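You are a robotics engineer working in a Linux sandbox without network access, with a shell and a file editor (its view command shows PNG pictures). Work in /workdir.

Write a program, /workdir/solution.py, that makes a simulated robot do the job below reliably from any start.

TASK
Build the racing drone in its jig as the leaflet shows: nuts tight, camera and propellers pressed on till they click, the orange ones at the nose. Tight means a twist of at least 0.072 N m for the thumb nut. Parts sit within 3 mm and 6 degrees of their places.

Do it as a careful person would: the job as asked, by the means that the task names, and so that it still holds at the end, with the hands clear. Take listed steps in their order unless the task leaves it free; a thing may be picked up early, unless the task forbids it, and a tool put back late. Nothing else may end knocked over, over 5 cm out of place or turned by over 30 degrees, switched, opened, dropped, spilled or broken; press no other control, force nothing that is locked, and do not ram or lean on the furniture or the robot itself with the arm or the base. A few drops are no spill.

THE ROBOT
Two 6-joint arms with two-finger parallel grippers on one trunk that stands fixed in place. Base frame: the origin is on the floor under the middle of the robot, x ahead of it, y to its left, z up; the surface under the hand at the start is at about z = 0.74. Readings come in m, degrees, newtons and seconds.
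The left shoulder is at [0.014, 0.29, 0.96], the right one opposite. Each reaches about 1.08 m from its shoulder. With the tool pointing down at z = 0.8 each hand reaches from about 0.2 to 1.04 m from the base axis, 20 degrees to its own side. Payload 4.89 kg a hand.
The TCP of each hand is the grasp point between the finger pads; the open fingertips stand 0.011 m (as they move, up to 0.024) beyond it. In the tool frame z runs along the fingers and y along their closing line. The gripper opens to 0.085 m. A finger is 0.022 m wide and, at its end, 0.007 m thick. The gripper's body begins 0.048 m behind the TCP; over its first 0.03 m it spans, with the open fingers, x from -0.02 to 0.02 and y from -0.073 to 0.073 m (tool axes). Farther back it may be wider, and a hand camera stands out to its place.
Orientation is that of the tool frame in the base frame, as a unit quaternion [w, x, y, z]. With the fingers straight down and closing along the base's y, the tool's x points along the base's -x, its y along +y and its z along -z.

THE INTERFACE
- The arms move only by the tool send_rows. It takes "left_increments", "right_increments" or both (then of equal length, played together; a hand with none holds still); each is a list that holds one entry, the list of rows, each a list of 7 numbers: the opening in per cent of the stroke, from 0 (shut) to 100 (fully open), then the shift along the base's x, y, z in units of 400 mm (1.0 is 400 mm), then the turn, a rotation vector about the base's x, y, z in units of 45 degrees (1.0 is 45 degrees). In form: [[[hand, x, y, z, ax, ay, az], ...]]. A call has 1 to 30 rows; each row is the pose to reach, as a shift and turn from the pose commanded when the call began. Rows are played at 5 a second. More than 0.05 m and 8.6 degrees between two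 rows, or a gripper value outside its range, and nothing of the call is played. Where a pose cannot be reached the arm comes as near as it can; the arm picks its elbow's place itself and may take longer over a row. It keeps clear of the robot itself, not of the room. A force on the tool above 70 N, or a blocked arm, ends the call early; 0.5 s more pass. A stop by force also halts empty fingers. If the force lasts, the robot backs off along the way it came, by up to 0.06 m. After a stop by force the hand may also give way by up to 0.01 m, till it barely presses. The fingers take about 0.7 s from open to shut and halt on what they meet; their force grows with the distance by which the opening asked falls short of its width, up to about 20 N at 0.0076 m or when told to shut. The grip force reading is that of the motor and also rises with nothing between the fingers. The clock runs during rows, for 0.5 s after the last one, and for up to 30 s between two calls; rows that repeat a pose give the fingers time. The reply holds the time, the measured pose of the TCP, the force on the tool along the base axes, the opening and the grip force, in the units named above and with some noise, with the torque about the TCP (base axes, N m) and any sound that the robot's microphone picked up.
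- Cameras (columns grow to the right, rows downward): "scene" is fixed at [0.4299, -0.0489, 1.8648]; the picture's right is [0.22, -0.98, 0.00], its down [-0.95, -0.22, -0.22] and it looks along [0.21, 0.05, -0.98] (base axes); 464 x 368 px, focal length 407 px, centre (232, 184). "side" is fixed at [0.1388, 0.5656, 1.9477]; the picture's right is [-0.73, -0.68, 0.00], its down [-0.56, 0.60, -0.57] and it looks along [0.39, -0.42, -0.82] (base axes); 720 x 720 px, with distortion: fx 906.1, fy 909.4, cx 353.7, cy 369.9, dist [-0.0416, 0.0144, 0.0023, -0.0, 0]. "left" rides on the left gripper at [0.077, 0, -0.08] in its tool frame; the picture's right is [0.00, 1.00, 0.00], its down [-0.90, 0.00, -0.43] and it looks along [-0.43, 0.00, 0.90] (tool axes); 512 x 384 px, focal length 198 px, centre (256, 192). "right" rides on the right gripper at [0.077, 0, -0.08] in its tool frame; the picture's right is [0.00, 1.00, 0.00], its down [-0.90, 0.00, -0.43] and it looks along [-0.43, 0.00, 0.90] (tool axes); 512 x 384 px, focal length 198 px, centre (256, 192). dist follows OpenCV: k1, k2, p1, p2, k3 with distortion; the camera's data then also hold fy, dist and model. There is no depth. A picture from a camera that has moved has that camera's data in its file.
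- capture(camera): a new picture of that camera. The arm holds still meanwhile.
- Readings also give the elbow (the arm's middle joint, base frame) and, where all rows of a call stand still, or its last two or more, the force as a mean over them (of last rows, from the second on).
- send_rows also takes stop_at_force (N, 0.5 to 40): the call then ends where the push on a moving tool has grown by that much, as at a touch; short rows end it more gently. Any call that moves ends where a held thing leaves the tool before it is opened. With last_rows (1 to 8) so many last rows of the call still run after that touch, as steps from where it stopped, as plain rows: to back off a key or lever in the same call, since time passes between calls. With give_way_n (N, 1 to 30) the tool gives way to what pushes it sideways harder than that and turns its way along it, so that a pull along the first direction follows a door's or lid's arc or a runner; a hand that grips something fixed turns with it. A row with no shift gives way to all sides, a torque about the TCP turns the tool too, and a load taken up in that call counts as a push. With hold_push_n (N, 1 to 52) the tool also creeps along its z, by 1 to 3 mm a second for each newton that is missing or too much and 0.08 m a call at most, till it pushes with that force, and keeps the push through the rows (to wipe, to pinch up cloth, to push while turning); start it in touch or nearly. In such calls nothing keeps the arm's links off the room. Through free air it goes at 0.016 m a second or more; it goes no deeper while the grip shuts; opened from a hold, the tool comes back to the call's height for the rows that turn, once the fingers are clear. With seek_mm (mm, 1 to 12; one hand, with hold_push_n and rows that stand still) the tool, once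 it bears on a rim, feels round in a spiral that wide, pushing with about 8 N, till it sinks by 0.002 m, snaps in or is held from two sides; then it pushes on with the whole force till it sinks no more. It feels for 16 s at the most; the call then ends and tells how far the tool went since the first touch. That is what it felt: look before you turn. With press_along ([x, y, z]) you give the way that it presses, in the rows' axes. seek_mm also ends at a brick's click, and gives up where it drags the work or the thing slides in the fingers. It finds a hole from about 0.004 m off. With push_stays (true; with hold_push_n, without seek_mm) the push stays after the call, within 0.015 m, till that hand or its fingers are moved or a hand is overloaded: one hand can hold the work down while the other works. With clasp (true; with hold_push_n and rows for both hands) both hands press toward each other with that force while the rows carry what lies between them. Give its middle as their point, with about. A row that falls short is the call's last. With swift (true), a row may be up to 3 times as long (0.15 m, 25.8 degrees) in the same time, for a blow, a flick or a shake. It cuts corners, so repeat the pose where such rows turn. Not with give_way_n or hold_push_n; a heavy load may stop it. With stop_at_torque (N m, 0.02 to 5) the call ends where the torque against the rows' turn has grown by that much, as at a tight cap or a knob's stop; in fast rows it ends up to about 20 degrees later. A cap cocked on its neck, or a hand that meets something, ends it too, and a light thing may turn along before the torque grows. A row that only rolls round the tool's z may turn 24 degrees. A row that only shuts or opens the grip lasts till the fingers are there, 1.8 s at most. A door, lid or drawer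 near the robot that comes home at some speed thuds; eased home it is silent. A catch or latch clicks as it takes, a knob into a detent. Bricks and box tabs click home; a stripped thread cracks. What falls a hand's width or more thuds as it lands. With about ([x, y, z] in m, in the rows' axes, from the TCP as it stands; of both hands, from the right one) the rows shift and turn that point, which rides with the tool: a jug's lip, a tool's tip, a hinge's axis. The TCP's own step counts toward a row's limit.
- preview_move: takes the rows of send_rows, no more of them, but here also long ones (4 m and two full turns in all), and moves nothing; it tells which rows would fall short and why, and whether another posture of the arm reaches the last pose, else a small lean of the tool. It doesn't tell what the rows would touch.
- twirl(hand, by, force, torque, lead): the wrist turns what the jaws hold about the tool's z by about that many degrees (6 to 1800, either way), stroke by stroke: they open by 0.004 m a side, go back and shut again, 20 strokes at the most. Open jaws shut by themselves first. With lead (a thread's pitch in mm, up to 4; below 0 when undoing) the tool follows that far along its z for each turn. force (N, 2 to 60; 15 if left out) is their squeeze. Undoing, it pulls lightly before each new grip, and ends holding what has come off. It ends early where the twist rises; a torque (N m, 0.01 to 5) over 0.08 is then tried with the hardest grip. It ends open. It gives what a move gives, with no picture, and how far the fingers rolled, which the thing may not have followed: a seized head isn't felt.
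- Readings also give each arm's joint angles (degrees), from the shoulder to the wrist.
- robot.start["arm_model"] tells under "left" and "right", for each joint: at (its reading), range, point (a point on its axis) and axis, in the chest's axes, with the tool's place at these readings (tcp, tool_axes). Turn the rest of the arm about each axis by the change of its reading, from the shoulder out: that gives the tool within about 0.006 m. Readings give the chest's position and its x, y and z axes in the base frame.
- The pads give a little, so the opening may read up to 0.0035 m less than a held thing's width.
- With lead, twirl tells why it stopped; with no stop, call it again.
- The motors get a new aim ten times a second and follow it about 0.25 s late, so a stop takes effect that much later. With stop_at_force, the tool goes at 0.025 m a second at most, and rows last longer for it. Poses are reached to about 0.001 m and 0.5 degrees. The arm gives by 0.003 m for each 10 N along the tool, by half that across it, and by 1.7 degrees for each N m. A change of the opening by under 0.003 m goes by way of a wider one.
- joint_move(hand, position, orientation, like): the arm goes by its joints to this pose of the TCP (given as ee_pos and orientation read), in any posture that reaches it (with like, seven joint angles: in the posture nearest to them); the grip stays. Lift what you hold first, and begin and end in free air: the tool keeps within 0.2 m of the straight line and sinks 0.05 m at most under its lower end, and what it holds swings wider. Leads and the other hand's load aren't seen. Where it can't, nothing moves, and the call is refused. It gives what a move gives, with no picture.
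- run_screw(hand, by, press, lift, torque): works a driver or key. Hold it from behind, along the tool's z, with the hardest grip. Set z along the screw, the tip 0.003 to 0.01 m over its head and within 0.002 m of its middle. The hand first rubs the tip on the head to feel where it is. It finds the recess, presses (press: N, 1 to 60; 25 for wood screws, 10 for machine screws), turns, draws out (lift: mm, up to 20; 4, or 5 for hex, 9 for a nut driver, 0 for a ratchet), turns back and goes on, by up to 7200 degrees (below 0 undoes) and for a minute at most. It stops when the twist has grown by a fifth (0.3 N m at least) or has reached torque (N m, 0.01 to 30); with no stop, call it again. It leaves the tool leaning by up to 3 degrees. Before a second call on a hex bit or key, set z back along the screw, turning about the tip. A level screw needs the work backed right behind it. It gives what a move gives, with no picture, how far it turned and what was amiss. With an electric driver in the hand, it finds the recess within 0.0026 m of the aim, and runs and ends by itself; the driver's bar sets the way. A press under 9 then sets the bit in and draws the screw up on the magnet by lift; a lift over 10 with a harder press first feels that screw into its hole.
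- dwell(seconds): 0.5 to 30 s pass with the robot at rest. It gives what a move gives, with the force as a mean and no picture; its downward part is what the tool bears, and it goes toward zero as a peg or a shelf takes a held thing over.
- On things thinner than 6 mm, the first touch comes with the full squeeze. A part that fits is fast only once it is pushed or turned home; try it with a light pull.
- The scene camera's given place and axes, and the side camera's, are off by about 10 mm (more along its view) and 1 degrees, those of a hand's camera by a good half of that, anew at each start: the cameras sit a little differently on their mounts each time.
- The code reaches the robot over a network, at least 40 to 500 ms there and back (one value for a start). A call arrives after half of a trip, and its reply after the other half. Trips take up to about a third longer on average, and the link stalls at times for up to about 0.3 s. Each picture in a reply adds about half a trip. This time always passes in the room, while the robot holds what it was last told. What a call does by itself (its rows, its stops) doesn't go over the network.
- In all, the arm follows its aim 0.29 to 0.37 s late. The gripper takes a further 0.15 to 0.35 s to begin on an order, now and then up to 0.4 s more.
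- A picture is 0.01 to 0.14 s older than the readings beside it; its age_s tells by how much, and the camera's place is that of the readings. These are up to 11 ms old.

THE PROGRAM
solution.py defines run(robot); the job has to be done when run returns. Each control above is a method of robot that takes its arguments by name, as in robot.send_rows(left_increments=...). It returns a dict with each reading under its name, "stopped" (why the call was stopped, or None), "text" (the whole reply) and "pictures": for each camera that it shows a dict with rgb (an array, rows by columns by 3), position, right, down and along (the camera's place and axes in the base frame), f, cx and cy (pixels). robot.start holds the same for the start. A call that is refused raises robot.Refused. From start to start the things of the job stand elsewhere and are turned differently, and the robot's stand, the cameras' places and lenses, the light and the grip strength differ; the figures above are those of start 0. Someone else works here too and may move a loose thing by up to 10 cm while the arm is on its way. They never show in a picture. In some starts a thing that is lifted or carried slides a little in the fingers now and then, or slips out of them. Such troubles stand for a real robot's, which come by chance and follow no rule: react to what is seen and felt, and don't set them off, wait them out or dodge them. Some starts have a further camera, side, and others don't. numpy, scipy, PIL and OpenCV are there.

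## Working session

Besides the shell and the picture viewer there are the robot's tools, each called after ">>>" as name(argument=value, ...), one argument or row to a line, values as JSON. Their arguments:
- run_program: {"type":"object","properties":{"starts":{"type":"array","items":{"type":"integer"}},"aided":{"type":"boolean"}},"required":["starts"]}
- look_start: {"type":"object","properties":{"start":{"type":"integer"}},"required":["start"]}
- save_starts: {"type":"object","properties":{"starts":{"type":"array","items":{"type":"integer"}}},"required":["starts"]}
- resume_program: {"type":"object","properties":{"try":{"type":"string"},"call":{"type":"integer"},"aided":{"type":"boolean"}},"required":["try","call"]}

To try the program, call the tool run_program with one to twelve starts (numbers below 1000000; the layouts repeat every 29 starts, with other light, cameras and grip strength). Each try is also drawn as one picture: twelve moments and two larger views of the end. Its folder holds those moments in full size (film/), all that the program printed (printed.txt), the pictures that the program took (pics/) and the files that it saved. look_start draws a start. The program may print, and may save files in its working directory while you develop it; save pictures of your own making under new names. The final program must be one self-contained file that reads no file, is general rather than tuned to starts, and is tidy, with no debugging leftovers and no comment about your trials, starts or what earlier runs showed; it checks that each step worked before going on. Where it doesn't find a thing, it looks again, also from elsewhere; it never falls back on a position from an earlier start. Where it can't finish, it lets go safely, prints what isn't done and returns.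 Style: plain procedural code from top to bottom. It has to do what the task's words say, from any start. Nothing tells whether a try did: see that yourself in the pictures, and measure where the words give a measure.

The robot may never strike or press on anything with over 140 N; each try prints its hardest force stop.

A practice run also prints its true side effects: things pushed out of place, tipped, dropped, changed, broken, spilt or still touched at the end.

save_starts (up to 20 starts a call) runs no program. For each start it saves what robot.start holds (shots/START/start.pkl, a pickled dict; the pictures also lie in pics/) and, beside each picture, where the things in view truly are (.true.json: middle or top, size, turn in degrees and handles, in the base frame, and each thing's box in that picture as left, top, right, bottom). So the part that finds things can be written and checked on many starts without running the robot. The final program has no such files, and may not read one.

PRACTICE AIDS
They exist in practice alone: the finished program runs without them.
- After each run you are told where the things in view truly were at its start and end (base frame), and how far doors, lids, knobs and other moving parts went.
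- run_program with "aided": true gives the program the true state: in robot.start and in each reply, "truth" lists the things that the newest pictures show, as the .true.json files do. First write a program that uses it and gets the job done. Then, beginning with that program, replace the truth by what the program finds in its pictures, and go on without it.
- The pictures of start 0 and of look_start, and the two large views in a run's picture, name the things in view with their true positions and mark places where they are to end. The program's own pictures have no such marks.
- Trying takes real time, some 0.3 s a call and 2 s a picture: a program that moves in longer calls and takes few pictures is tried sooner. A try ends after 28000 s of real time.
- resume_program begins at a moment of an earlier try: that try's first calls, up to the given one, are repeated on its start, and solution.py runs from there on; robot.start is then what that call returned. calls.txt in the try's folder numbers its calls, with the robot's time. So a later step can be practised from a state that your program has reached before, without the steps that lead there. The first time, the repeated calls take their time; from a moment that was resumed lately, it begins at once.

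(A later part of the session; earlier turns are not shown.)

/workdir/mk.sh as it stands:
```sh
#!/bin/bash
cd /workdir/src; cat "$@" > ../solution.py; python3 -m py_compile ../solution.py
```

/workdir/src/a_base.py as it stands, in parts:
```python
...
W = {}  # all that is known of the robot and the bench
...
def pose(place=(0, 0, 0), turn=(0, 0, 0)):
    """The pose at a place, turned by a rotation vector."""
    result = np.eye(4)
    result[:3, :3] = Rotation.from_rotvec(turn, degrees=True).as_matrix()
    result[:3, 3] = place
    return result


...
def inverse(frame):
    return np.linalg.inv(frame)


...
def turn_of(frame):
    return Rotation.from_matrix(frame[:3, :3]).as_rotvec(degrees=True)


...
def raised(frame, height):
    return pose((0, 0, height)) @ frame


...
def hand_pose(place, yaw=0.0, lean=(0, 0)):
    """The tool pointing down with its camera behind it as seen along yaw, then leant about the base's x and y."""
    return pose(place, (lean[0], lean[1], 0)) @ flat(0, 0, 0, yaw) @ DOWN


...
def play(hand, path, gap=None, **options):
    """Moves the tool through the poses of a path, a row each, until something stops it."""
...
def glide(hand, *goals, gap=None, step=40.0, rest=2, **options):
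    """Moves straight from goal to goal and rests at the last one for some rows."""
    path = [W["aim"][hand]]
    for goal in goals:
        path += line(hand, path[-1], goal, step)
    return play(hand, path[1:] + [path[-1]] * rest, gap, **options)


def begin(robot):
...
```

```bash
cd /workdir; cat dev/fitdev.py; cat dev/cal5.py; cat dev/v1.py; cat dev/geo.py; cat dev/mont.py
```

```text
import sys; sys.path.insert(0,'/workdir/dev')
from geo import *
np.set_printoptions(suppress=True,linewidth=170,precision=3)
# all model lengths in mm
def rect(x0,x1,y0,y1): return np.array([[x0,y0],[x1,y0],[x1,y1],[x0,y1]],float)
def ngon(x,y,r,n=24): a=np.arange(n)*2*np.pi/n; return np.c_[x+r*np.cos(a),y+r*np.sin(a)]
def line(a,b,n,nrm,m=0.08):
    a=np.array(a,float);b=np.array(b,float);t=np.linspace(m,1-m,n)[:,None]
    return a+t*(b-a),np.tile((b-a)/np.linalg.norm(b-a),(n,1)),np.tile(nrm,(n,1))
def rim(poly,z0,z1,eye,n,kind,m=0.1,sides=None):
    out=[]
    for i in (sides if sides is not None else range(len(poly))):
        a,b=poly[i],poly[(i+1)%len(poly)]; t=(b-a)/np.linalg.norm(b-a); nr=np.array([t[1],-t[0],0])
        face=(eye[:2]-a)@nr[:2]>0
        if kind=='far' and face: continue
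        if kind=='near' and not face: continue
        if kind=='bot' and not face: continue
        z=z0 if face and kind in('sil','bot') else z1
        out.append(line([*a,z],[*b,z],n,nr,m))
    return out
def ring(x,y,r,z0,z1,eye,n,kind):
    a=np.arange(n)*2*np.pi/n; N=np.c_[np.cos(a),np.sin(a),0*a]; P=N*r+[x,y,z1]; T=np.c_[-N[:,1],N[:,0],0*a]
    face=((eye-P)*N).sum(1)>0
    if kind=='sil': P[face,2]=z0
    k=~face if kind=='far' else face if kind=='near' else np.ones(n,bool)
    return [(P[k],T[k],N[k])]
def walls(x,y,r,z0,z1,eye,n):
    d=eye[:2]-[x,y]; L=np.linalg.norm(d)
    if L<3*r: return []
    a0=np.arctan2(d[1],d[0]); out=[]
    for s in(-1,1):
        a=a0+s*np.arccos(r/L); nr=np.array([np.cos(a),np.sin(a),0]); c=np.array([x,y,0])+r*nr
        out.append(line(c+[0,0,z0],c+[0,0,z1],n,nr))
    return out
def hidden(P,eye,solids):
    hid=np.zeros(len(P),bool); D=eye-P; D/=np.linalg.norm(D,axis=1)[:,None]
    for poly,z0,z1 in solids:
        e=np.roll(poly,-1,0)-poly; n=np.c_[e[:,1],-e[:,0],0*e[:,0]]; n/=np.linalg.norm(n,axis=1)[:,None]
        off=(n[:,:2]*poly).sum(1); n=np.vstack([n,[0,0,1],[0,0,-1]]); off=np.r_[off,z1,-z0]-0.15
        a=off-P@n.T; b=D@n.T; b[np.abs(b)<1e-9]=1e-9; t=a/b
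        hid|=np.maximum(np.where(b<0,t,-1e9).max(1),0)<np.where(b>0,t,1e9).min(1)
    return hid
def chan(p,name):
    ch=p.setdefault('ch',{})
    if name not in ch:
        im=p['rgb'].astype(np.float32); r,g,b=im[...,0],im[...,1],im[...,2]
        ch[name]={'v':lambda:(r+g+b)/3,'k':lambda:-(r+g+b)/3,'r':lambda:r,'o':lambda:r-b,'y':lambda:(r+g)/2-b,'p':lambda:(r+b)/2-g,'t':lambda:g-r,'b':lambda:b-r,'rg':lambda:r-g,'a':lambda:(r+g+b)/3}[name]()
    return ch[name]
def fingers(uv):
    u=np.abs(uv[:,0]-256); v=uv[:,1]
    return (v>325)|((u>62)&(v>208)&(v>208+(u-105)*0.5))
def seek(img,uv,nrm,rng,absol=False):
    s=np.arange(-rng-1,rng+1.01,0.5)
    q=uv[:,None]+s[None,:,None]*nrm[:,None]; t=np.c_[-nrm[:,1],nrm[:,0]][:,None]
    v=sum(map_coordinates(img,[(q+k*t)[...,1],(q+k*t)[...,0]],order=1,mode='nearest') for k in(-1,0,1))/3
    g=(v[:,:-2]-v[:,2:])
    if absol: g=np.abs(g)
    g=(g[:,:-2]+2*g[:,1:-1]+g[:,2:])/4; s=s[2:-2]
    i=np.argmax(g*np.exp(-0.5*(s/(rng*1.0))**2),1); ok=(i>0)&(i<len(s)-1); i=np.clip(i,1,len(s)-2); k=np.arange(len(g))
    a,b,c=g[k,i-1],g[k,i],g[k,i+1]; den=np.minimum(a-2*b+c,-1e-6); d=np.clip(0.5*(a-c)/den,-1,1)
    return s[i]+0.5*d,np.where(ok,b,0)
def fit(views,model,par,free,rngs=(8,5,3,2,2),verbose=True,thr=6):
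    """par: dict; camera corrections par['L0'..'L8'], par['R0'..]; pose x,y,z,yaw (mm, deg)"""
    def K(p,q):
        h=p['hand'][0].upper(); c=np.array([q.get(h+str(i),0.) for i in range(10)])
        return cam(p,np.r_[c[:3]/1000,np.radians(c[3:6]),c[6]/100,c[7:9]-0.5,c[9]/100])
    def pts(p,q,eye):
        E,sol=model(q,eye)
        P=np.vstack([e[0] for c,es in E for e in es]);T=np.vstack([e[1] for c,es in E for e in es]);N=np.vstack([e[2] for c,es in E for e in es])
        ch=np.concatenate([[c]*len(e[0]) for c,es in E for e in es]); return P,T,N,ch,sol
    W=lambda P,q:(P@rz(q['yaw']).T+[q['x'],q['y'],q['z']])/1000
    for rng in rngs:
        obs=[]
        for p in views:
            k=K(p,par); eye=rz(par['yaw']).T@(k[0]*1000-[par['x'],par['y'],par['z']])
            P,T,N,ch,sol=pts(p,par,eye)
            uv=proj(k,W(P,par)); t=proj(k,W(P+0.1*T,par))-uv; t/=np.linalg.norm(t,axis=1)[:,None]+1e-12; n=np.c_[t[:,1],-t[:,0]]
            n*=np.sign(((proj(k,W(P+0.1*N,par))-uv)*n).sum(1))[:,None]
            ok=~hidden(P,eye,sol)&~fingers(uv)&(uv>3).all(1)&(uv<[508,380]).all(1)&(((W(P,par)-k[0])@k[1])[:,2]>0.02)
            d=np.zeros(len(P));st=d.copy()
            for c in set(ch):
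                m=(ch==c)&ok
                if m.any(): d[m],st[m]=seek(chan(p,c.split(':')[0]),uv[m],n[m],rng,c[0]=='a')
            ok&=st>thr
            obs.append((p,eye,ok,(uv+d[:,None]*n)[ok],n[ok],ch[ok],uv))
        def res(x):
            q=dict(par,**dict(zip(free,x)))
            return np.concatenate([((proj(K(p,q),W(pts(p,q,eye)[0][ok],q))-m)*n).sum(1) for p,eye,ok,m,n,c,_ in obs])
        x=np.array([par.get(f,0.) for f in free]); r0=res(x); J=np.array([(res(x+1e-5*e)-r0)/1e-5 for e in np.eye(len(x))]).T
        dx=np.zeros(len(x))
        for it in range(12):
            r=r0+J@dx; w=1/(1+(r/(max(0.25,rng/8)*(3 if it<2 else 1)))**2); H=J.T@(J*w[:,None])+1e-2*np.eye(len(x)); dx=-np.linalg.solve(H,J.T@(w*r0))
        par=dict(par,**dict(zip(free,x+dx)))
    r=r0+J@dx; C=np.concatenate([o[5] for o in obs])
    if verbose:
        sd=np.sqrt(np.diag(np.linalg.pinv(H)))*0.3
        print(' '.join(f'{f}={par[f]:.2f}({e:.2f})' for f,e in zip(free,sd)))
        print({str(c):(int((C==c).sum()),round(float(np.median(r[C==c])),2),round(float(np.median(np.abs(r[C==c]))),2)) for c in sorted(set(C))})
        i=0;o=[]
        for ob in obs: n=ob[2].sum(); o.append(round(float(np.median(np.abs(r[i:i+n]))),2) if n else None); i+=n
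        print(o)
    return par,obs
def draw(obs,out,scale=4,cols=2,size=None):
    from mont import mont
    ims=[]
    for p,eye,ok,m,n,c,uv in obs:
        if not ok.any(): continue
        lo=np.clip(uv[ok].min(0)-10,0,None).astype(int);hi=(uv[ok].max(0)+10).astype(int)
        im=p['rgb'][lo[1]:hi[1],lo[0]:hi[0],::-1]; sc=size/max(im.shape[:2]) if size else scale
        im=cv2.resize(im,None,fx=sc,fy=sc,interpolation=cv2.INTER_CUBIC)
        for q in (uv[ok]-lo+0.5)*sc-0.5: cv2.circle(im,(int(round(q[0])),int(round(q[1]))),1,(0,255,0),-1)
        ims.append(im)
    mont(ims,out,1,cols)
from fitdev import *; from logs import *
import pickle,geo
a_=np.radians(25.453); A=np.array([[0,-np.cos(a_),-np.sin(a_)],[1,0,0],[0,-np.sin(a_),np.cos(a_)]])
def unbias(P,verbose=False):
    for h in ('left','right'):
        V=[p for p in P if p['hand']==h]
        if not V: continue
        d=np.array([nomcam(p)[0]-toolpose(p)[0]-toolpose(p)[1]@[0.077,0,-0.08] for p in V])
        rb=np.array([Rot.from_matrix(nomcam(p)[1]@(toolpose(p)[1]@A).T).as_rotvec(degrees=True) for p in V])
        rt=np.array([Rot.from_matrix((toolpose(p)[1]@A).T@nomcam(p)[1]).as_rotvec(degrees=True) for p in V])
        if verbose: print(h,d.mean(0)*1000,d.std(0)*1000,'base',rb.mean(0),rb.std(0),'tool',rt.mean(0),rt.std(0))
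        B=Rot.from_rotvec(-rb.mean(0),degrees=True).as_matrix()
        for p in V:
            p['position']=p['position']-d.mean(0)
            for k in('right','down','along'): p[k]=B@p[k]
def mj(q,eye):
    a=q['a']; return [('r',rim(rect(-a,a,-a,a),0,6.7,eye,20,'far',0.2)),
      ('o',rim(rect(q['sx']-q['s'],q['sx']+q['s'],-q['s'],q['s']),0,q['sz'],eye,6,'far'))],[]
if __name__=='__main__':
    P=snaps('005_start0'); unbias(P,True)
    par=pickle.load(open('/workdir/tmp/par1.pkl','rb')); par['z']=740
    for hs in ('L','R','LR'):
        V=[p for p in P if p['tag']=='jig' and p['hand'][0] in hs.lower()]
        par2,obs=fit(V,mj,par,['x','y','z','yaw','a','sx','s','sz']+[h+str(i) for h in hs for i in range(6)],(5,3,2,2,2))
    pickle.dump((P,par2),open('/workdir/tmp/cal5.pkl','wb'))
from fitdev import *; import pickle; from mont import mont
P,par=pickle.load(open('/workdir/tmp/cal5.pkl','rb'))
def KK(p,q):
    h=p['hand'][0].upper(); c=np.array([q.get(h+str(i),0.) for i in range(10)])
    return cam(p,np.r_[c[:3]/1000,np.radians(c[3:6]),c[6]/100,c[7:9]-0.5,c[9]/100])
def ov(i,ctr,z,half,yaw=0,n=900,step=0.01):
    res=2*half/n; return grid(ortho(P[i],KK(P[i],par),ctr,z,half,res,yaw),half,res,step)[:,:,::-1]
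if __name__=='__main__':
    mont([ov(i,(par['x']/1000,par['y']/1000),0.762,0.075,par['yaw']) for i in (7,10)],'/workdir/tmp/a.png',1,2)
import numpy as np, cv2
from scipy.spatial.transform import Rotation as Rot
from scipy.optimize import least_squares
from scipy.ndimage import map_coordinates
def rz(a): return Rot.from_euler('z',a,degrees=True).as_matrix()
def rvm(v): return Rot.from_rotvec(v).as_matrix()
def toolpose(p):
    r=p['at'];h=p['hand'];q=r[h+'_orientation']
    return np.array(r[h+'_ee_pos']),Rot.from_quat([q[1],q[2],q[3],q[0]]).as_matrix()
def nomcam(p):
    R=np.array([p['right'],p['down'],p['along']]).T
    u,s,vt=np.linalg.svd(R)
    return np.array(p['position']),u@vt
def cam(p,c):
    C,R=nomcam(p)
    return C+R@c[:3],R@rvm(c[3:6]),p['f']*(1+(c[6] if len(c)>6 else 0)),np.array([p['cx'],p['cy']])+(c[7:9] if len(c)>7 else -0.5),(c[9] if len(c)>9 else 0)
def proj(K,X):
    C,R,f,pp=K[:4]
    Y=(np.asarray(X)-C)@R
    y=Y[...,:2]/Y[...,2:]
    if len(K)>4: y=y*(1+K[4]*np.minimum((y**2).sum(-1),4))[...,None]
    return y*f+pp
def back(K,uv,z):
    C,R,f,pp=K[:4]
    uv=np.asarray(uv,float)
    d=np.concatenate([(uv-pp)/f,np.ones(uv.shape[:-1]+(1,))],-1)@R.T
    return C+d*((z-C[2])/d[...,2:])
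def ortho(p,K,ctr,z,half,res,yaw=0):
    n=int(2*half/res)
    g=(np.arange(n)-(n-1)/2)*res
    X=np.zeros((n,n,3));X[...,0]=g[None,:];X[...,1]=-g[:,None]
    X=X@rz(yaw).T+np.array([ctr[0],ctr[1],z])
    uv=proj(K,X).astype(np.float32)
    return cv2.remap(p['rgb'],uv[...,0],uv[...,1],cv2.INTER_CUBIC)
def grid(im,half,res,step=0.01):
    im=im.copy();n=im.shape[0]
    for k in range(-int(half/step),int(half/step)+1):
        c=int(round((n-1)/2+k*step/res)); col=(255,255,0) if k else (255,0,0)
        im[::4,min(c,n-1)]=col; im[min(c,n-1),::4]=col
    return im
import cv2,sys,numpy as np
def mont(files,out,scale=2,cols=2,crop=None,rot=False):
    ims=[]
    for f in files:
        im=cv2.imread(f) if isinstance(f,str) else f
        if crop: im=im[crop[1]:crop[3],crop[0]:crop[2]]
        if rot: im=im[::-1,::-1]
        im=cv2.resize(im,None,fx=scale,fy=scale,interpolation=cv2.INTER_CUBIC)
        if isinstance(f,str): cv2.putText(im,f.split('/')[-1][:-4],(3,14),0,0.5,(0,255,255),1)
        ims.append(im)
    H=max(i.shape[0] for i in ims);W=max(i.shape[1] for i in ims)
    ims=[cv2.copyMakeBorder(i,0,H-i.shape[0],0,W-i.shape[1],cv2.BORDER_CONSTANT) for i in ims]
    while len(ims)%cols: ims.append(np.zeros_like(ims[0]))
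    cv2.imwrite(out,np.vstack([np.hstack(ims[i:i+cols]) for i in range(0,len(ims),cols)]))
if __name__=='__main__':
    import argparse
    a=argparse.ArgumentParser();a.add_argument('f',nargs='+');a.add_argument('-o',default='/workdir/tmp/a.png');a.add_argument('-s',type=float,default=2);a.add_argument('-c',type=int,default=2);a.add_argument('--crop');a.add_argument('-r',action='store_true')
    a=a.parse_args();mont(a.f,a.o,a.s,a.c,[int(x) for x in a.crop.split(',')] if a.crop else None,a.r)
```

```bash
cd /workdir; ls runs/006_start3/pics; python3 dev/mont.py $(ls runs/006_start3/pics/*left.png runs/006_start3/pics/*right.png | head -12) -s 1 -c 3 -o tmp/a.png; cat runs/006_start3/out.txt | cut -c1-260
```

```text
000_left.json
000_left.png
000_right.json
000_right.png
000_scene.json
000_scene.png
000_side.json
000_side.png
002_left.json
002_left.png
004_left.json
004_left.png
007_left.json
007_left.png
010_right.json
010_right.png
013_right.json
013_right.png
015_right.json
015_right.png
037_right.json
037_right.png
046_right.json
046_right.png
055_right.json
055_right.png
#1 t=2.1 survey: at [ 500.7  250.9 1011.2] err [0.7 0.9 1.2] [0. 0. 0.] F [ 0.9 -0.1  0.2] M [-0.01, 0.01, 0.01] gap 85.2 0.0
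4.500227564075165 4.500227564075165 358.4795281081689 [4.5, -2.3, 0.0, 111.9, 109.6, 90.0, 4.5] [  43.79  426.29 1384.77] [0.0421, 0.4148, 1.385]
#3 t=4.2 survey: at [ 689.2  250.3 1010.7] err [-0.8  0.3  0.7] [ 0.  0. -0.] F [-0.4 -1.3 -0.3] M [0.02, 0.02, 0.02] gap 85.2 0.1
3.2280768749676474 3.228076874967648 204.7925399564392 [3.2, 22.0, 0.0, 83.0, 105.0, 90.0, 3.2] [ 219.15  416.03 1354.19] [0.2164, 0.4049, 1.3538]
#5 t=6.3 survey: at [ 859.6  250.8 1009.9] err [-0.4  0.8 -0.1] [-0.24  0.07  0.09] F [ 0.3 -0.8  0.7] M [0.02, 0.0, -0.01] gap 85.2 0.1
2.608525817333094 2.689884369238198 106.75154095900666 [2.6, 39.7, 0.0, 59.3, 110.9, 90.3, 2.6] [ 331.35  412.64 1287.16] [0.3313, 0.4031, 1.2844]
#8 t=11.1 survey: at [ 502.4 -251.5 1011.2] err [ 2.4 -1.5  1.2] [0. 0. 0.] F [-1.  -0.5  0. ] M [-0.02, 0.01, 0.0] gap 85.2 0.1
4.407936373419008 4.407936373419007 357.3770587325713 [4.4, -2.1, 0.0, 111.6, 109.6, 90.0, 4.4] [  45.23 -426.15 1384.83] [0.0423, -0.4179, 1.3858]
#10 t=13.2 survey: at [ 690.7 -250.7 1009.7] err [ 0.7 -0.7 -0.3] [-0.  0.  0.] F [ 0.4 -0.1 -0.2] M [-0.02, 0.01, -0.02] gap 85.2 0.0
3.184706602337972 3.184706602337972 204.06178553357165 [3.2, 22.2, 0.0, 82.8, 105.0, 90.0, 3.2] [ 220.63 -416.07 1353.59] [0.2211, -0.4025, 1.3548]
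#12 t=15.4 survey: at [ 858.7 -247.1 1008.9] err [-1.3  2.9 -1.1] [0.11 0.18 0.01] F [-0.2 -0.8  0.4] M [-0.01, -0.02, -0.02] gap 85.2 0.0
2.9225039447315884 2.8723791868627035 106.58170288002827 [2.9, 39.8, 0.0, 59.2, 110.8, 90.5, 2.9] [ 331.81 -411.13 1286.74] [0.3313, -0.3986, 1.2872]
#15 t=20.9 rest0: at [ 400.5 -100.3  860.8] err [ 0.5 -0.3  0.8] [ 0.06 -0.22  0.02] F [-0.1  0.5  0.4] M [-0.01, 0.01, 0.01] gap 85.2 0.1
#16 t=22.0 dwell: at [ 400.8 -100.5  861. ] err [ 0.8 -0.5  1. ] [ 0.17 -0.19  0.02] F [ 0.2  0.3 -0.6] M [0.01, 0.02, -0.01] gap 85.2 0.1
#17 t=23.1 dwell: at [ 400.8 -100.5  861. ] err [ 0.8 -0.5  1. ] [ 0.17 -0.19  0.02] F [ 0.6 -1.   0.1] M [0.03, -0.04, -0.02] gap 85.2 0.0
#18 t=24.1 dwell: at [ 400.8 -100.5  861. ] err [ 0.8 -0.5  1. ] [ 0.17 -0.19  0.02] F [-0.6  0.2 -1. ] M [-0.01, 0.0, -0.03] gap 85.2 0.1
#19 t=25.2 dwell: at [ 400.8 -100.5  861. ] err [ 0.8 -0.5  1. ] [ 0.17 -0.19  0.02] F [-0.3 -0.7 -0.6] M [0.03, -0.02, 0.02] gap 85.2 0.0
#20 t=26.2 dwell: at [ 400.8 -100.5  861. ] err [ 0.8 -0.5  1. ] [ 0.17 -0.19  0.02] F [0.2 0.1 0.2] M [-0.01, 0.01, 0.03] gap 85.2 0.1
#21 t=27.2 step(1, 0, 0): at [ 401.7 -100.5  862.2] err [ 0.7 -0.5  2.2] [ 0.17 -0.19  0.02] F [-0.6  0.2  0.2] M [-0.01, 0.01, 0.03] gap 85.2 0.0
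#22 t=28.3 step(0, 1, 0): at [401.6 -99.6 862.1] err [ 0.6 -0.6  2.1] [ 0.17 -0.19  0.02] F [-0.3  0.5  1.2] M [0.02, -0.03, 0.0] gap 85.2 0.0
#23 t=29.3 step(0, 0, 1): at [401.6 -98.5 862.1] err [0.6 0.5 1.1] [ 0.17 -0.19  0.02] F [-0.5  0.1  0.2] M [0.05, -0.03, -0.01] gap 85.2 0.0
#24 t=30.3 step(0.3, 0, 0): at [401.6 -98.5 862.1] err [0.3 0.5 1.1] [ 0.17 -0.19  0.02] F [ 0.2 -0.2  0.3] M [-0.01, -0.03, -0.03] gap 85.2 0.1
#25 t=31.4 step(0, -0.3, 0): at [401.2 -98.8 861.7] err [-0.1  0.5  0.7] [ 0.17 -0.19  0.02] F [-0.5 -0.4  0.2] M [0.02, 0.02, -0.04] gap 85.2 0.1
#26 t=32.4 step(0.3, 0, 0): at [401.2 -98.8 861.7] err [-0.4  0.5  0.7] [ 0.17 -0.19  0.02] F [ 0.  -0.1  0.2] M [0.0, -0.01, 0.01] gap 85.2 0.0
#27 t=33.4 step(0, -0.3, 0): at [401.4 -99.7 861.6] err [-0.2 -0.1  0.6] [ 0.17 -0.19  0.02] F [ 0.7 -0.3  0.6] M [-0.01, 0.0, 0.03] gap 85.2 0.0
#28 t=34.4 step(-5, 0, 0): at [397.2 -99.2 862.8] err [0.6 0.4 1.8] [ 0.17 -0.19  0.02] F [ 0.2  1.5 -0.3] M [0.06, 0.03, -0.01] gap 85.2 0.1
#29 t=35.5 step(0, 5, 0): at [396.7 -94.1 861.4] err [0.1 0.5 0.4] [ 0.17 -0.19  0.02] F [-0.3  0.2 -1.2] M [0.01, -0.03, 0.02] gap 85.2 0.1
#30 t=37.5 above: at [ 399.2 -100.4  769.9] err [-0.8  -0.4  -0.34] [-0.3  -0.2  -0.09] F [ 0.2  0.2 -0.4] M [0.0, 0.0, 0.0] gap 0.0 16.1
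#32 t=39.9 touch: at [ 399.6 -100.3  764.1] err [0. 0. 0.] [-0.  0. -0.] F [-0.6 -0.6  0.4] M [-0.06, 0.0, 0.02] gap 0.0 15.9 stopped in row 9 (right hand): the force on the tool changed by as much as was asked; the commanded pose now lies on the row's line, a
764.2363520850167
#33 t=40.9 dwell: at [ 398.7 -100.3  763.7] err [-0.9  0.  -0.4] [-0.  0. -0.] F [ 0.4 -0.4  0.5] M [0.02, 0.01, 0.0] gap 0.0 16.2
#34 t=42.4 down1: at [ 398.7 -100.3  763.7] err [-0.9  0.   0.6] [-0. -0. -0.] F [ 0.1 -0.6  2.9] M [0.02, 0.03, 0.01] gap 0.0 16.4
#35 t=43.8 down2: at [ 398.7 -100.3  763.7] err [-0.9  0.   1.6] [-0. -0.  0.] F [-1.3 -1.3  5.1] M [-0.02, 0.03, -0.01] gap 0.0 15.9
#36 t=45.2 up: at [400.1 -99.6 782.3] err [0.5 0.7 0.2] [-0. -0. -0.] F [-0.3 -0.5 -0.2] M [0.01, 0.01, 0.0] gap 0.0 16.0
#37 t=46.8 above: at [401.1 -98.7 771. ] err [1.1  1.3  0.55] [ 0.25 -0.05 -0.09] F [-0.7 -0.2  0.2] M [-0.02, -0.02, -0.04] gap 16.0 0.1
#39 t=49.4 touch: at [400.5 -99.4 764.3] err [0. 0. 0.] [0. 0. 0.] F [0.2 0.2 0. ] M [-0.01, 0.0, 0.02] gap 16.0 0.1 stopped in row 9 (right hand): the force on the tool changed by as much as was asked; the commanded pose now lies on the row's line, as far alo
764.4456264653803
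#40 t=50.4 dwell: at [400.5 -99.4 764.3] err [0. 0. 0.] [0. 0. 0.] F [-0.4 -0.4 -0.1] M [0.01, 0.0, -0.01] gap 16.0 0.1
#41 t=51.8 down1: at [401.4 -99.2 764.3] err [0.9 0.2 1. ] [-0.03  0.11  0.  ] F [-1.6 -0.6  3.3] M [-0.06, 0.04, -0.01] gap 15.8 0.0
#42 t=53.3 down2: at [401.3 -99.2 764.3] err [0.8 0.2 2. ] [-0.08 -0.14 -0.  ] F [-0.9  0.3  7.7] M [-0.05, 0.1, -0.02] gap 15.8 0.0
#43 t=54.7 up: at [400.1 -99.4 782.9] err [-0.4  0.   0.6] [0.02 0.36 0.  ] F [-0.6  0.1 -0.7] M [-0.01, 0.04, -0.03] gap 16.2 0.0
#44 t=56.3 above: at [ 400.1 -100.8  768.1] err [ 0.1  -0.8  -0.27] [ 0.27  0.31 -0.09] F [-0.7  0.  -0.6] M [0.01, -0.02, 0.01] gap 42.1 0.0
#46 t=58.5 touch: at [ 400.3 -100.7  762.3] err [0. 0. 0.] [ 0.  0. -0.] F [-0.1  0.6  1.2] M [0.01, -0.02, 0.04] gap 42.1 0.0 stopped in row 8 (right hand): the force on the tool changed by as much as was asked; the commanded pose now lies on the row's line, 
762.3714727996285
#47 t=59.6 dwell: at [ 400.4 -100.7  762.3] err [0.1 0.  0. ] [ 0.  0. -0.] F [ 0.3  0.9 -0.1] M [0.0, -0.01, 0.0] gap 42.1 0.1
#48 t=61.0 down1: at [ 400.3 -100.7  762.2] err [0.  0.  0.9] [ 0.03 -0.11 -0.  ] F [-0.4  0.2  2.4] M [-0.03, -0.04, -0.02] gap 42.1 0.3
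#49 t=62.4 down2: at [ 400.3 -100.6  762.1] err [0.  0.1 1.8] [-0.08 -0.14 -0.  ] F [-0.8  0.7  5.9] M [-0.12, -0.05, 0.01] gap 42.6 0.4
#50 t=63.9 up: at [400.2 -99.7 779.7] err [-0.1  1.  -0.6] [-0.19 -0.17  0.47] F [0.1 0.4 0.3] M [-0.01, 0.01, 0.01] gap 42.2 0.1
```

View /workdir/tmp/a.png

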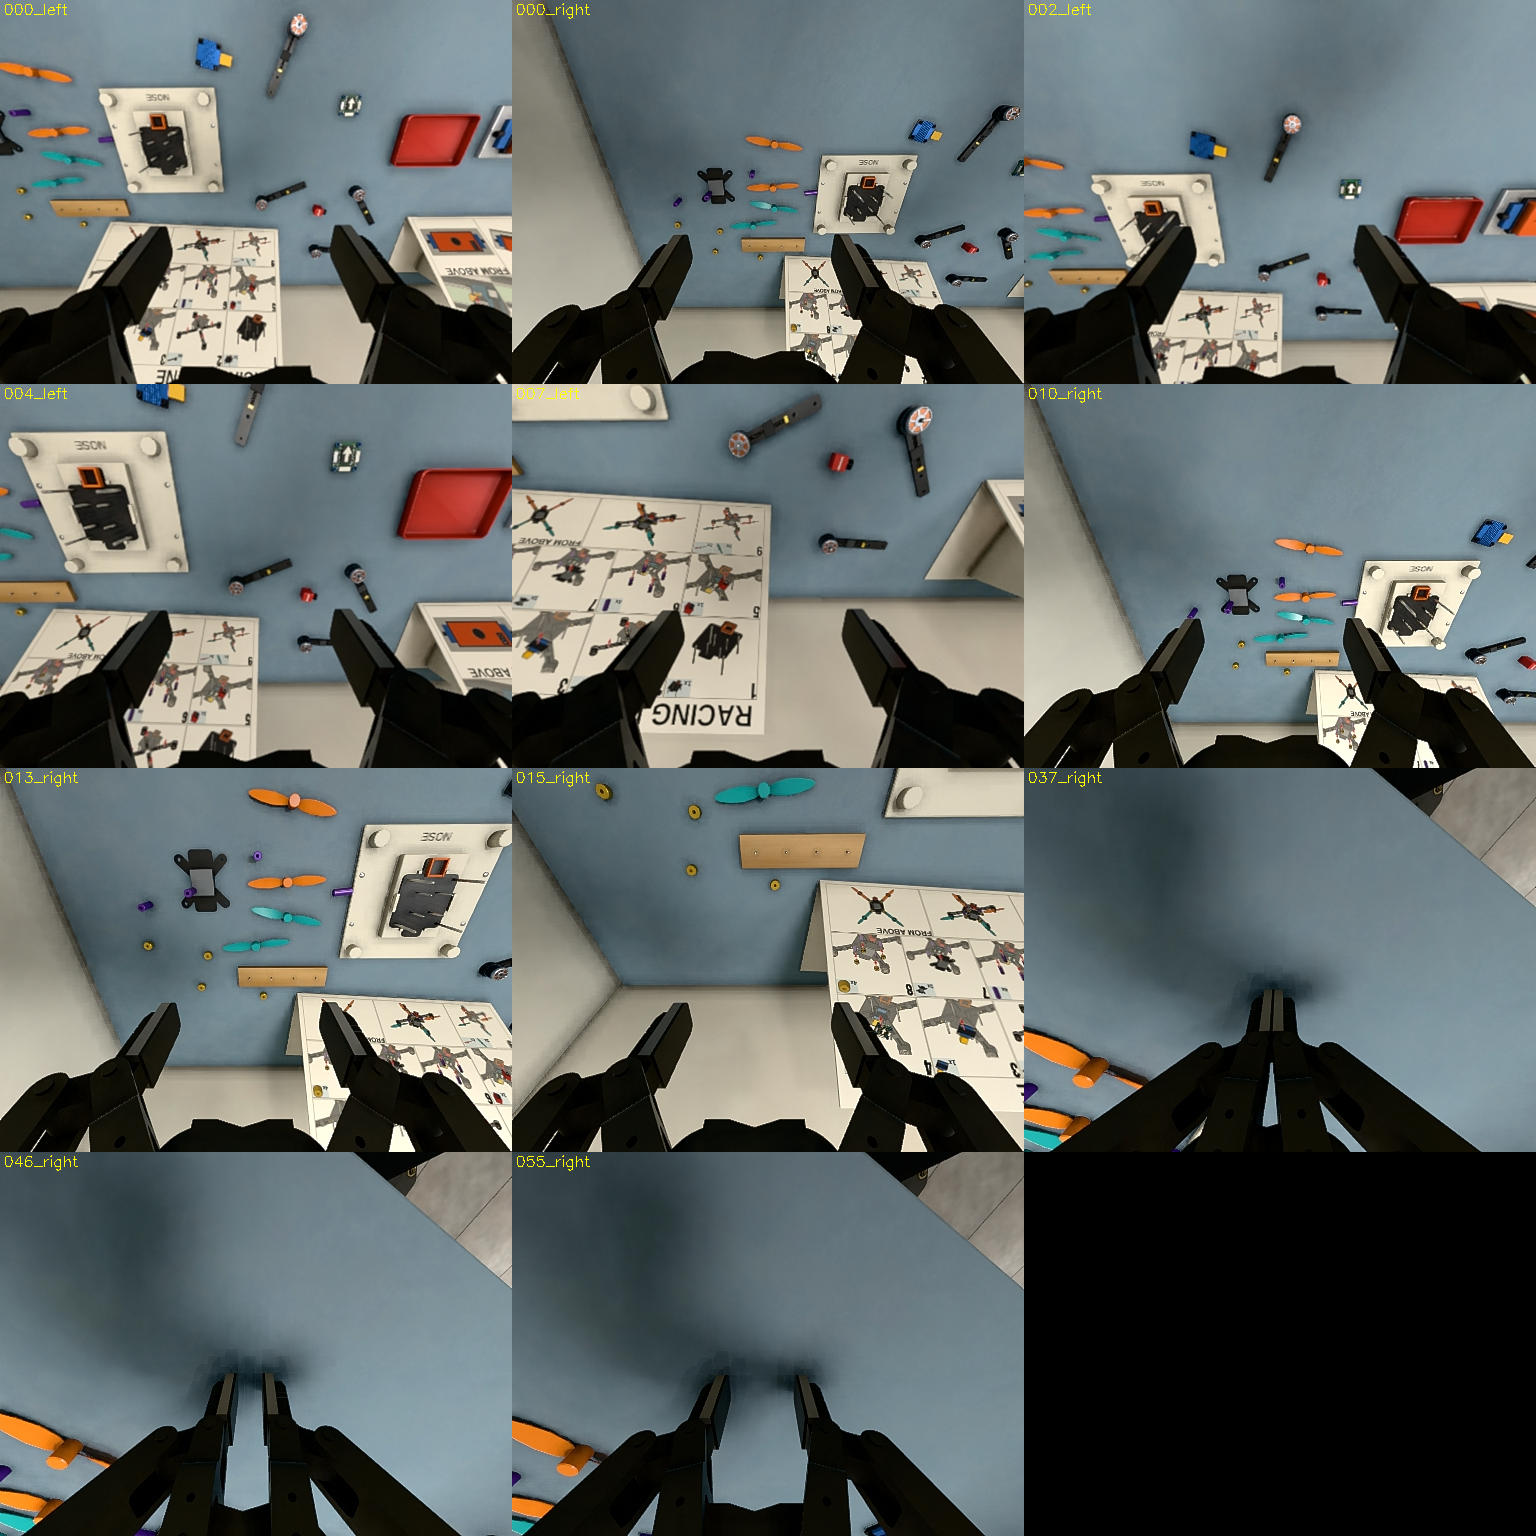

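View /workdir/start0/pics/000_side.png

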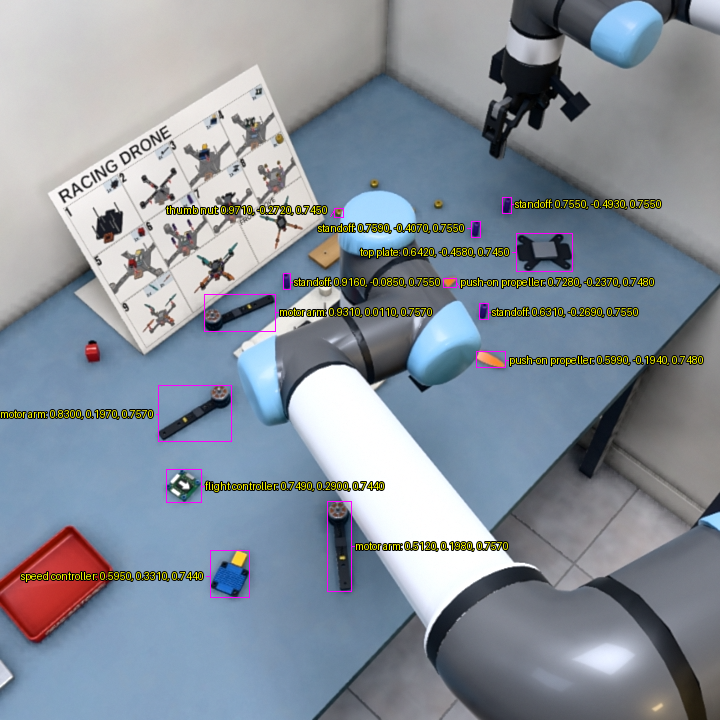

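```bash
cd /workdir; cat > dev/lg.py <<'EOF'
import pickle,numpy as np,sys
np.set_printoptions(suppress=True,linewidth=200,precision=2)
def load(run): return pickle.load(open(f'/workdir/runs/{run}/log.pkl','rb'))
EOF
python3 - <<'EOF'
import sys; sys.path.insert(0,'dev')
from lg import *
for r in ('006_start3','006_start9'):
    L=[l for l in load(r) if l[0] not in('tag',)]
    for i in range(15,31):
        n,k,rep=L[i]
        if 'right_ee_pos' in rep: print(i,n,np.array(k.get('right_increments',[[[0]*7]])[0][-1][1:4])*400,rep['right_ee_pos'],rep['right_orientation'],rep['right_joint angles'],rep['right_elbow'])
L=load('006_start3'); 
for n,k,rep in L:
    if n=='capture':
        p=rep['pictures'][k['camera']]; print({a:b for a,b in p.items() if a!='rgb'}); print(rep['text'][:600]); break
print(L[1][2]['text'])
for t in load('005_start0')[0][2]['truth'] if False else []: print(t)
EOF
ls shots/0 shots/0/pics; cat shots/0/pics/000_left.true.json | python3 -c "
import json,sys
d=json.load(sys.stdin)
for t in (d if isinstance(d,list) else d.get('things',d)): print(t)"
```

```text
15 send_rows [ -80.  225. -150.] [0.4005, -0.1003, 0.8608] [0.002, -0.259, 0.966, 0.0] [26.6, 9.4, 0.0, 125.6, 135.1, 90.1, -3.5] [0.1179, -0.3824, 1.3763]
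16 dwell [0 0 0] [0.4008, -0.1005, 0.861] [0.002, -0.259, 0.966, 0.001] [26.5, 9.3, 0.0, 125.6, 135.2, 90.0, -3.5] [0.1183, -0.3829, 1.3773]
17 dwell [0 0 0] [0.4008, -0.1005, 0.861] [0.002, -0.259, 0.966, 0.001] [26.5, 9.3, 0.0, 125.6, 135.2, 90.0, -3.5] [0.1183, -0.3829, 1.3773]
18 dwell [0 0 0] [0.4008, -0.1005, 0.861] [0.002, -0.259, 0.966, 0.001] [26.5, 9.3, 0.0, 125.6, 135.2, 90.0, -3.5] [0.1183, -0.3829, 1.3773]
19 dwell [0 0 0] [0.4008, -0.1005, 0.861] [0.002, -0.259, 0.966, 0.001] [26.5, 9.3, 0.0, 125.6, 135.2, 90.0, -3.5] [0.1183, -0.3829, 1.3773]
20 dwell [0 0 0] [0.4008, -0.1005, 0.861] [0.002, -0.259, 0.966, 0.001] [26.5, 9.3, 0.0, 125.6, 135.2, 90.0, -3.5] [0.1183, -0.3829, 1.3773]
21 send_rows [1. 0. 0.] [0.4017, -0.1005, 0.8622] [0.002, -0.259, 0.966, 0.001] [26.4, 9.3, 0.0, 125.4, 135.0, 90.0, -3.6] [0.1183, -0.3829, 1.3773]
22 send_rows [0. 1. 0.] [0.4016, -0.0996, 0.8621] [0.002, -0.259, 0.966, 0.001] [26.5, 9.4, 0.0, 125.3, 134.9, 90.0, -3.5] [0.121, -0.3812, 1.3778]
23 send_rows [0. 0. 1.] [0.4016, -0.0985, 0.8621] [0.002, -0.259, 0.966, 0.001] [26.7, 9.5, 0.0, 125.2, 134.9, 90.0, -3.3] [0.1183, -0.383, 1.3811]
24 send_rows [0.3 0.  0. ] [0.4016, -0.0985, 0.8621] [0.002, -0.259, 0.966, 0.001] [26.7, 9.5, 0.0, 125.2, 134.9, 90.0, -3.3] [0.1183, -0.383, 1.3811]
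25 send_rows [ 0.  -0.3  0. ] [0.4012, -0.0988, 0.8617] [0.002, -0.259, 0.966, 0.001] [26.6, 9.4, 0.0, 125.3, 135.0, 90.0, -3.3] [0.117, -0.3879, 1.3791]
26 send_rows [0.3 0.  0. ] [0.4012, -0.0988, 0.8617] [0.002, -0.259, 0.966, 0.001] [26.6, 9.4, 0.0, 125.3, 135.0, 90.0, -3.4] [0.116, -0.3815, 1.379]
27 send_rows [ 0.  -0.3  0. ] [0.4014, -0.0997, 0.8616] [0.002, -0.259, 0.966, 0.001] [26.5, 9.4, 0.0, 125.4, 135.0, 90.0, -3.5] [0.1208, -0.3816, 1.3784]
28 send_rows [-5.  0.  0.] [0.3972, -0.0992, 0.8628] [0.002, -0.259, 0.966, 0.001] [26.9, 8.9, 0.0, 125.7, 134.9, 90.0, -3.1] [0.116, -0.3825, 1.3809]
29 send_rows [0. 5. 0.] [0.3967, -0.0941, 0.8614] [0.002, -0.259, 0.966, 0.001] [27.5, 9.5, 0.0, 125.3, 135.0, 90.0, -2.5] [0.1215, -0.3781, 1.3772]
30 send_rows [  3.4   -5.4  -90.76] [0.3992, -0.1004, 0.7699] [0.001, -0.258, 0.966, -0.003] [26.7, 21.7, 0.0, 129.4, 151.1, 90.3, -3.2] [0.1966, -0.3425, 1.3554]
15 send_rows [ -80.  225. -150.] [0.4003, -0.1007, 0.8594] [-0.002, -0.258, 0.966, -0.001] [26.5, 9.6, 0.0, 125.4, 134.7, 90.0, -3.4] [0.1195, -0.3814, 1.3771]
16 dwell [0 0 0] [0.4007, -0.1009, 0.8596] [-0.002, -0.258, 0.966, 0.001] [26.4, 9.5, 0.0, 125.5, 134.8, 89.9, -3.5] [0.1195, -0.3814, 1.3771]
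17 dwell [0 0 0] [0.4007, -0.1009, 0.8596] [-0.002, -0.258, 0.966, 0.001] [26.4, 9.6, 0.0, 125.5, 134.8, 89.9, -3.5] [0.1195, -0.3814, 1.3771]
18 dwell [0 0 0] [0.4007, -0.1009, 0.8596] [-0.002, -0.258, 0.966, 0.001] [26.4, 9.6, 0.0, 125.5, 134.8, 89.9, -3.5] [0.1195, -0.3814, 1.3771]
19 dwell [0 0 0] [0.4007, -0.1009, 0.8596] [-0.002, -0.258, 0.966, 0.001] [26.4, 9.6, 0.0, 125.5, 134.8, 89.9, -3.5] [0.1195, -0.3814, 1.3771]
20 dwell [0 0 0] [0.4007, -0.1009, 0.8596] [-0.002, -0.258, 0.966, 0.0] [26.4, 9.6, 0.0, 125.5, 134.8, 89.9, -3.5] [0.1195, -0.3814, 1.3771]
21 send_rows [1. 0. 0.] [0.4016, -0.1009, 0.8595] [-0.002, -0.258, 0.966, 0.001] [26.3, 9.6, 0.0, 125.3, 134.8, 89.9, -3.6] [0.122, -0.3852, 1.3791]
22 send_rows [0. 1. 0.] [0.4015, -0.1, 0.8606] [-0.002, -0.258, 0.966, 0.0] [26.4, 9.6, 0.0, 125.2, 134.6, 89.9, -3.4] [0.1205, -0.3827, 1.3777]
23 send_rows [0. 0. 1.] [0.4015, -0.1, 0.8606] [-0.002, -0.258, 0.966, 0.001] [26.4, 9.6, 0.0, 125.2, 134.6, 89.9, -3.4] [0.1205, -0.3827, 1.3777]
24 send_rows [0.3 0.  0. ] [0.4015, -0.1, 0.8606] [-0.002, -0.258, 0.966, 0.001] [26.4, 9.6, 0.0, 125.2, 134.6, 89.9, -3.4] [0.1205, -0.3827, 1.3777]
25 send_rows [ 0.  -0.3  0. ] [0.4015, -0.1, 0.8606] [-0.002, -0.258, 0.966, 0.001] [26.4, 9.6, 0.0, 125.2, 134.6, 89.9, -3.4] [0.1205, -0.3827, 1.3777]
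26 send_rows [0.3 0.  0. ] [0.4016, -0.1001, 0.8615] [-0.002, -0.258, 0.966, 0.0] [26.4, 9.5, 0.0, 125.1, 134.4, 89.9, -3.4] [0.1217, -0.3831, 1.3774]
27 send_rows [ 0.  -0.3  0. ] [0.4016, -0.1001, 0.8615] [-0.002, -0.258, 0.966, 0.001] [26.4, 9.5, 0.0, 125.1, 134.4, 89.9, -3.4] [0.1217, -0.3831, 1.3774]
28 send_rows [-5.  0.  0.] [0.3962, -0.1003, 0.8615] [-0.002, -0.258, 0.966, 0.0] [26.7, 9.0, 0.0, 125.8, 134.6, 89.9, -3.2] [0.118, -0.3861, 1.3812]
29 send_rows [0. 5. 0.] [0.3966, -0.0948, 0.8615] [-0.002, -0.258, 0.966, 0.0] [27.3, 9.5, 0.0, 125.1, 134.4, 89.9, -2.6] [0.1188, -0.3818, 1.3794]
30 send_rows [  3.4   -5.4  -90.76] [0.4002, -0.0994, 0.7719] [-0.001, -0.257, 0.966, -0.001] [26.7, 21.5, 0.0, 129.0, 150.3, 90.1, -3.1] [0.196, -0.3441, 1.3562]
{'position': array([0.42, 0.25, 1.09]), 'right': array([0., 1., 0.]), 'down': array([ 0.9 , -0.  ,  0.43]), 'along': array([ 0.43,  0.  , -0.9 ]), 'f': 198.4, 'cx': 256.0, 'cy': 192.0, 'age_s': 0.028}
taken
clock: 2.1
left_ee_pos: [0.5007, 0.2509, 1.0112]
left_orientation: [0.0, 0.0, 1.0, 0.0]
left_wrist_force: [0.9, -0.1, 0.2]
left_mean force: [-0.22, 0.52, -0.39]
left_torque: [-0.01, 0.01, 0.01]
left_finger_gap: 0.0852
left_finger_force: 0.0
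left_joint angles: [4.5, -2.3, 0.0, 111.9, 109.6, 90.0, 4.5]
left_elbow: [0.0421, 0.4148, 1.385]
right_ee_pos: [0.5191, -0.2115, 1.1007]
right_orientation: [0.0, 0.0, 1.0, 0.0]
right_wrist_force: [-0.7, 0.3, -1.1]
right_mean force: [-0.05, -0.15, -0.13]
right_torque: [-0.02, 0.0, -0.03]
right_finger_gap: 0.0852
right_finger_force: 0.1
right_joint angles: [9.0, -0.5, 0.0, 96.7, 96.2, 90.0, 9.0]
right_elbow: [0.0564, -0.4135, 1.3865]
left joints allow a turn about the tool's z of: [180.0, -170.0]
chest position: [-0.0, 0.0, 0.9601]
chest axes: [[1.0, 0.0, 0.0], [0.0, 1.0, 0.0], [0.0, 0.0, 1.0]]
shots/0:
pics
start.pkl

shots/0/pics:
000_left.json
000_left.png
000_left.true.json
000_right.json
000_right.png
000_right.true.json
000_scene.json
000_scene.png
000_scene.true.json
000_side.json
000_side.png
000_side.true.json
{'name': 'motor arm', 'centre': [0.512, 0.198, 0.757], 'size': [0.126, 0.031, 0.034], 'yaw': -40.0, 'tilt': 0, 'foot_top_z': [0.74, 0.774], 'box': [287, 83, 351, 153]}
{'name': 'motor arm', 'centre': [0.931, 0.011, 0.757], 'size': [0.126, 0.031, 0.034], 'yaw': 73.0, 'tilt': 0, 'foot_top_z': [0.74, 0.774], 'box': [198, 285, 247, 308]}
{'name': 'motor arm', 'centre': [0.541, 0.053, 0.757], 'size': [0.126, 0.031, 0.034], 'yaw': 119.0, 'tilt': 0, 'foot_top_z': [0.74, 0.774], 'box': [197, 113, 263, 159]}
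{'name': 'motor arm', 'centre': [0.83, 0.197, 0.757], 'size': [0.126, 0.031, 0.034], 'yaw': -99.0, 'tilt': 0, 'foot_top_z': [0.74, 0.774], 'box': [272, 256, 326, 273]}
{'name': 'speed controller', 'centre': [0.595, 0.331, 0.744], 'size': [0.042, 0.062, 0.009], 'yaw': -158.0, 'tilt': 0, 'foot_top_z': [0.74, 0.749], 'box': [366, 151, 404, 180]}
{'name': 'flight controller', 'centre': [0.749, 0.29, 0.744], 'size': [0.038, 0.038, 0.009], 'yaw': -82.0, 'tilt': 0, 'foot_top_z': [0.74, 0.749], 'box': [336, 228, 356, 245]}
{'name': 'standoff', 'centre': [0.755, -0.493, 0.755], 'size': [0.012, 0.012, 0.03], 'yaw': 158.0, 'tilt': 0, 'foot_top_z': [0.74, 0.77]}
{'name': 'standoff', 'centre': [0.916, -0.085, 0.755], 'size': [0.012, 0.012, 0.03], 'yaw': 137.0, 'tilt': 0, 'foot_top_z': [0.74, 0.77], 'box': [178, 286, 187, 299]}
{'name': 'standoff', 'centre': [0.759, -0.407, 0.755], 'size': [0.012, 0.012, 0.03], 'yaw': -163.0, 'tilt': 0, 'foot_top_z': [0.74, 0.77], 'box': [11, 236, 31, 249]}
{'name': 'standoff', 'centre': [0.631, -0.269, 0.755], 'size': [0.012, 0.012, 0.03], 'yaw': 124.0, 'tilt': 0, 'foot_top_z': [0.74, 0.77], 'box': [48, 182, 69, 195]}
{'name': 'top plate', 'centre': [0.642, -0.458, 0.745], 'size': [0.083, 0.096, 0.01], 'yaw': 137.0, 'tilt': 0, 'foot_top_z': [0.74, 0.75]}
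{'name': 'push-on propeller', 'centre': [0.599, -0.194, 0.748], 'size': [0.127, 0.016, 0.017], 'yaw': -166.0, 'tilt': 0, 'foot_top_z': [0.74, 0.757], 'box': [73, 136, 116, 200]}
{'name': 'push-on propeller', 'centre': [0.788, -0.232, 0.748], 'size': [0.127, 0.016, 0.017], 'yaw': -87.0, 'tilt': 0, 'foot_top_z': [0.74, 0.757], 'box': [82, 246, 137, 256]}
{'name': 'push-on propeller', 'centre': [0.728, -0.237, 0.748], 'size': [0.127, 0.016, 0.017], 'yaw': -102.0, 'tilt': 0, 'foot_top_z': [0.74, 0.757], 'box': [67, 221, 129, 234]}
{'name': 'push-on propeller', 'centre': [0.834, -0.252, 0.748], 'size': [0.127, 0.016, 0.017], 'yaw': -88.0, 'tilt': 0, 'foot_top_z': [0.74, 0.757], 'box': [81, 261, 134, 271]}
{'name': 'thumb nut', 'centre': [0.971, -0.272, 0.745], 'size': [0.015, 0.015, 0.01], 'yaw': 157.0, 'tilt': 0, 'foot_top_z': [0.74, 0.75]}
```

```bash
cd /workdir; cat > src/x2.py <<'EOF'
def run(robot):
    begin(robot)
    h="left"
    def show(t):
        e=W["tool"][h][:3,3]-W["aim"][h][:3,3]
        print(t,W["aim"][h][:3,3],W["tool"][h][:3,3],e,turn_of(W["tool"][h]@inverse(W["aim"][h])),W["reply"][h+"_joint angles"])
    T=hand_pose((700,100,900),30)
    glide(h,T,rest=4); show("start")
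    for i in range(6): play(h,[W["aim"][h]]*2); show("zero")
    for d in ((0.2,0,0),(0,0.2,0),(0,0,-0.2)):
        for i in range(12): play(h,[pose(d)@W["aim"][h]]*2); show(f"{d}")
    T=W["aim"][h]
    for i in range(8):
        play(h,[raised(T,5),T,T,T]); show("updown")
    for i in range(6):
        play(h,[raised(T,-30)]*3); show("down30")
        play(h,[T]*3); show("up30")
    for i in range(3):
        play(h,[raised(T,-3*k) for k in range(1,11)]+[raised(T,-30)]*2); show("slowdown30")
        play(h,[T]*3); show("up30")
    for ax in ((0,0,0.2),(0.2,0,0)):
        for i in range(10):
            A=pose(turn=ax)@W["aim"][h]; A[:3,3]=W["aim"][h][:3,3]
            play(h,[A]*2); show(f"turn{ax}")
    for i in range(12):
        play(h,[pose((0.5,0.5,0))@W["aim"][h]]*2,stop_at_force=5); show("guard")
EOF
./mk.sh a_base.py x2.py z_log.py
```

```text
(no output)
```

>>> run_program(
  starts=[0],
  aided=true,
)

```text
start 0: the program ran to its end; ended at 136 s after 101 calls; force stops 0; side effects: none; picture: runs/007_start0/film.png
truly, at the start (base frame, m): motor arm middle [0.512, 0.198, 0.757], turned -40.0 degrees; motor arm middle [0.931, 0.011, 0.757], turned 73.0 degrees; motor arm middle [0.541, 0.053, 0.757], turned 119.0 degrees; motor arm middle [0.83, 0.197, 0.757], turned -99.0 degrees; speed controller middle [0.595, 0.331, 0.744], turned -158.0 degrees; flight controller middle [0.749, 0.29, 0.744], turned -82.0 degrees; standoff middle [0.755, -0.493, 0.755], turned 158.0 degrees; standoff middle [0.916, -0.085, 0.755], turned 137.0 degrees; standoff middle [0.759, -0.407, 0.755], turned -163.0 degrees; standoff middle [0.631, -0.269, 0.755], turned 124.0 degrees; top plate middle [0.642, -0.458, 0.745], turned 137.0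 degrees; push-on propeller middle [0.599, -0.194, 0.748], turned -166.0 degrees; push-on propeller middle [0.788, -0.232, 0.748], turned -87.0 degrees; push-on propeller middle [0.728, -0.237, 0.748], turned -102.0 degrees; push-on propeller middle [0.834, -0.252, 0.748], turned -88.0 degrees; thumb nut middle [0.971, -0.272, 0.745], turned 157.0 degrees
truly, at the end (base frame, m): motor arm middle [0.512, 0.198, 0.757], turned -40.0 degrees; motor arm middle [0.931, 0.011, 0.757], turned 73.0 degrees; motor arm middle [0.541, 0.053, 0.757], turned 119.0 degrees; motor arm middle [0.83, 0.197, 0.757], turned -99.0 degrees; speed controller middle [0.595, 0.331, 0.744], turned -158.0 degrees; flight controller middle [0.749, 0.29, 0.744], turned -82.0 degrees; standoff middle [0.755, -0.493, 0.755], turned 158.0 degrees; standoff middle [0.916, -0.085, 0.755], turned 137.0 degrees; standoff middle [0.759, -0.407, 0.755], turned -163.0 degrees; standoff middle [0.631, -0.269, 0.755], turned 124.0 degrees; top plate middle [0.642, -0.458, 0.745], turned 137.0 degrees; push-on propeller middle [0.599, -0.194, 0.748], turned -166.0 degrees; push-on propeller middle [0.788, -0.232, 0.748], turned -87.0 degrees; push-on propeller middle [0.728, -0.237, 0.748], turned -102.0 degrees; push-on propeller middle [0.834, -0.252, 0.748], turned -88.0 degrees; thumb nut middle [0.971, -0.272, 0.745], turned 157.0 degrees
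real 123 cpu 1 guard [708.4 108.4 897.6] [708.8 108.3 897.6] [ 0.4 -0.1  0. ] [-0.39  0.22  0.05] [15.5, 36.6, 0.0, 77.5, 113.5, 91.6, 47.5]
```

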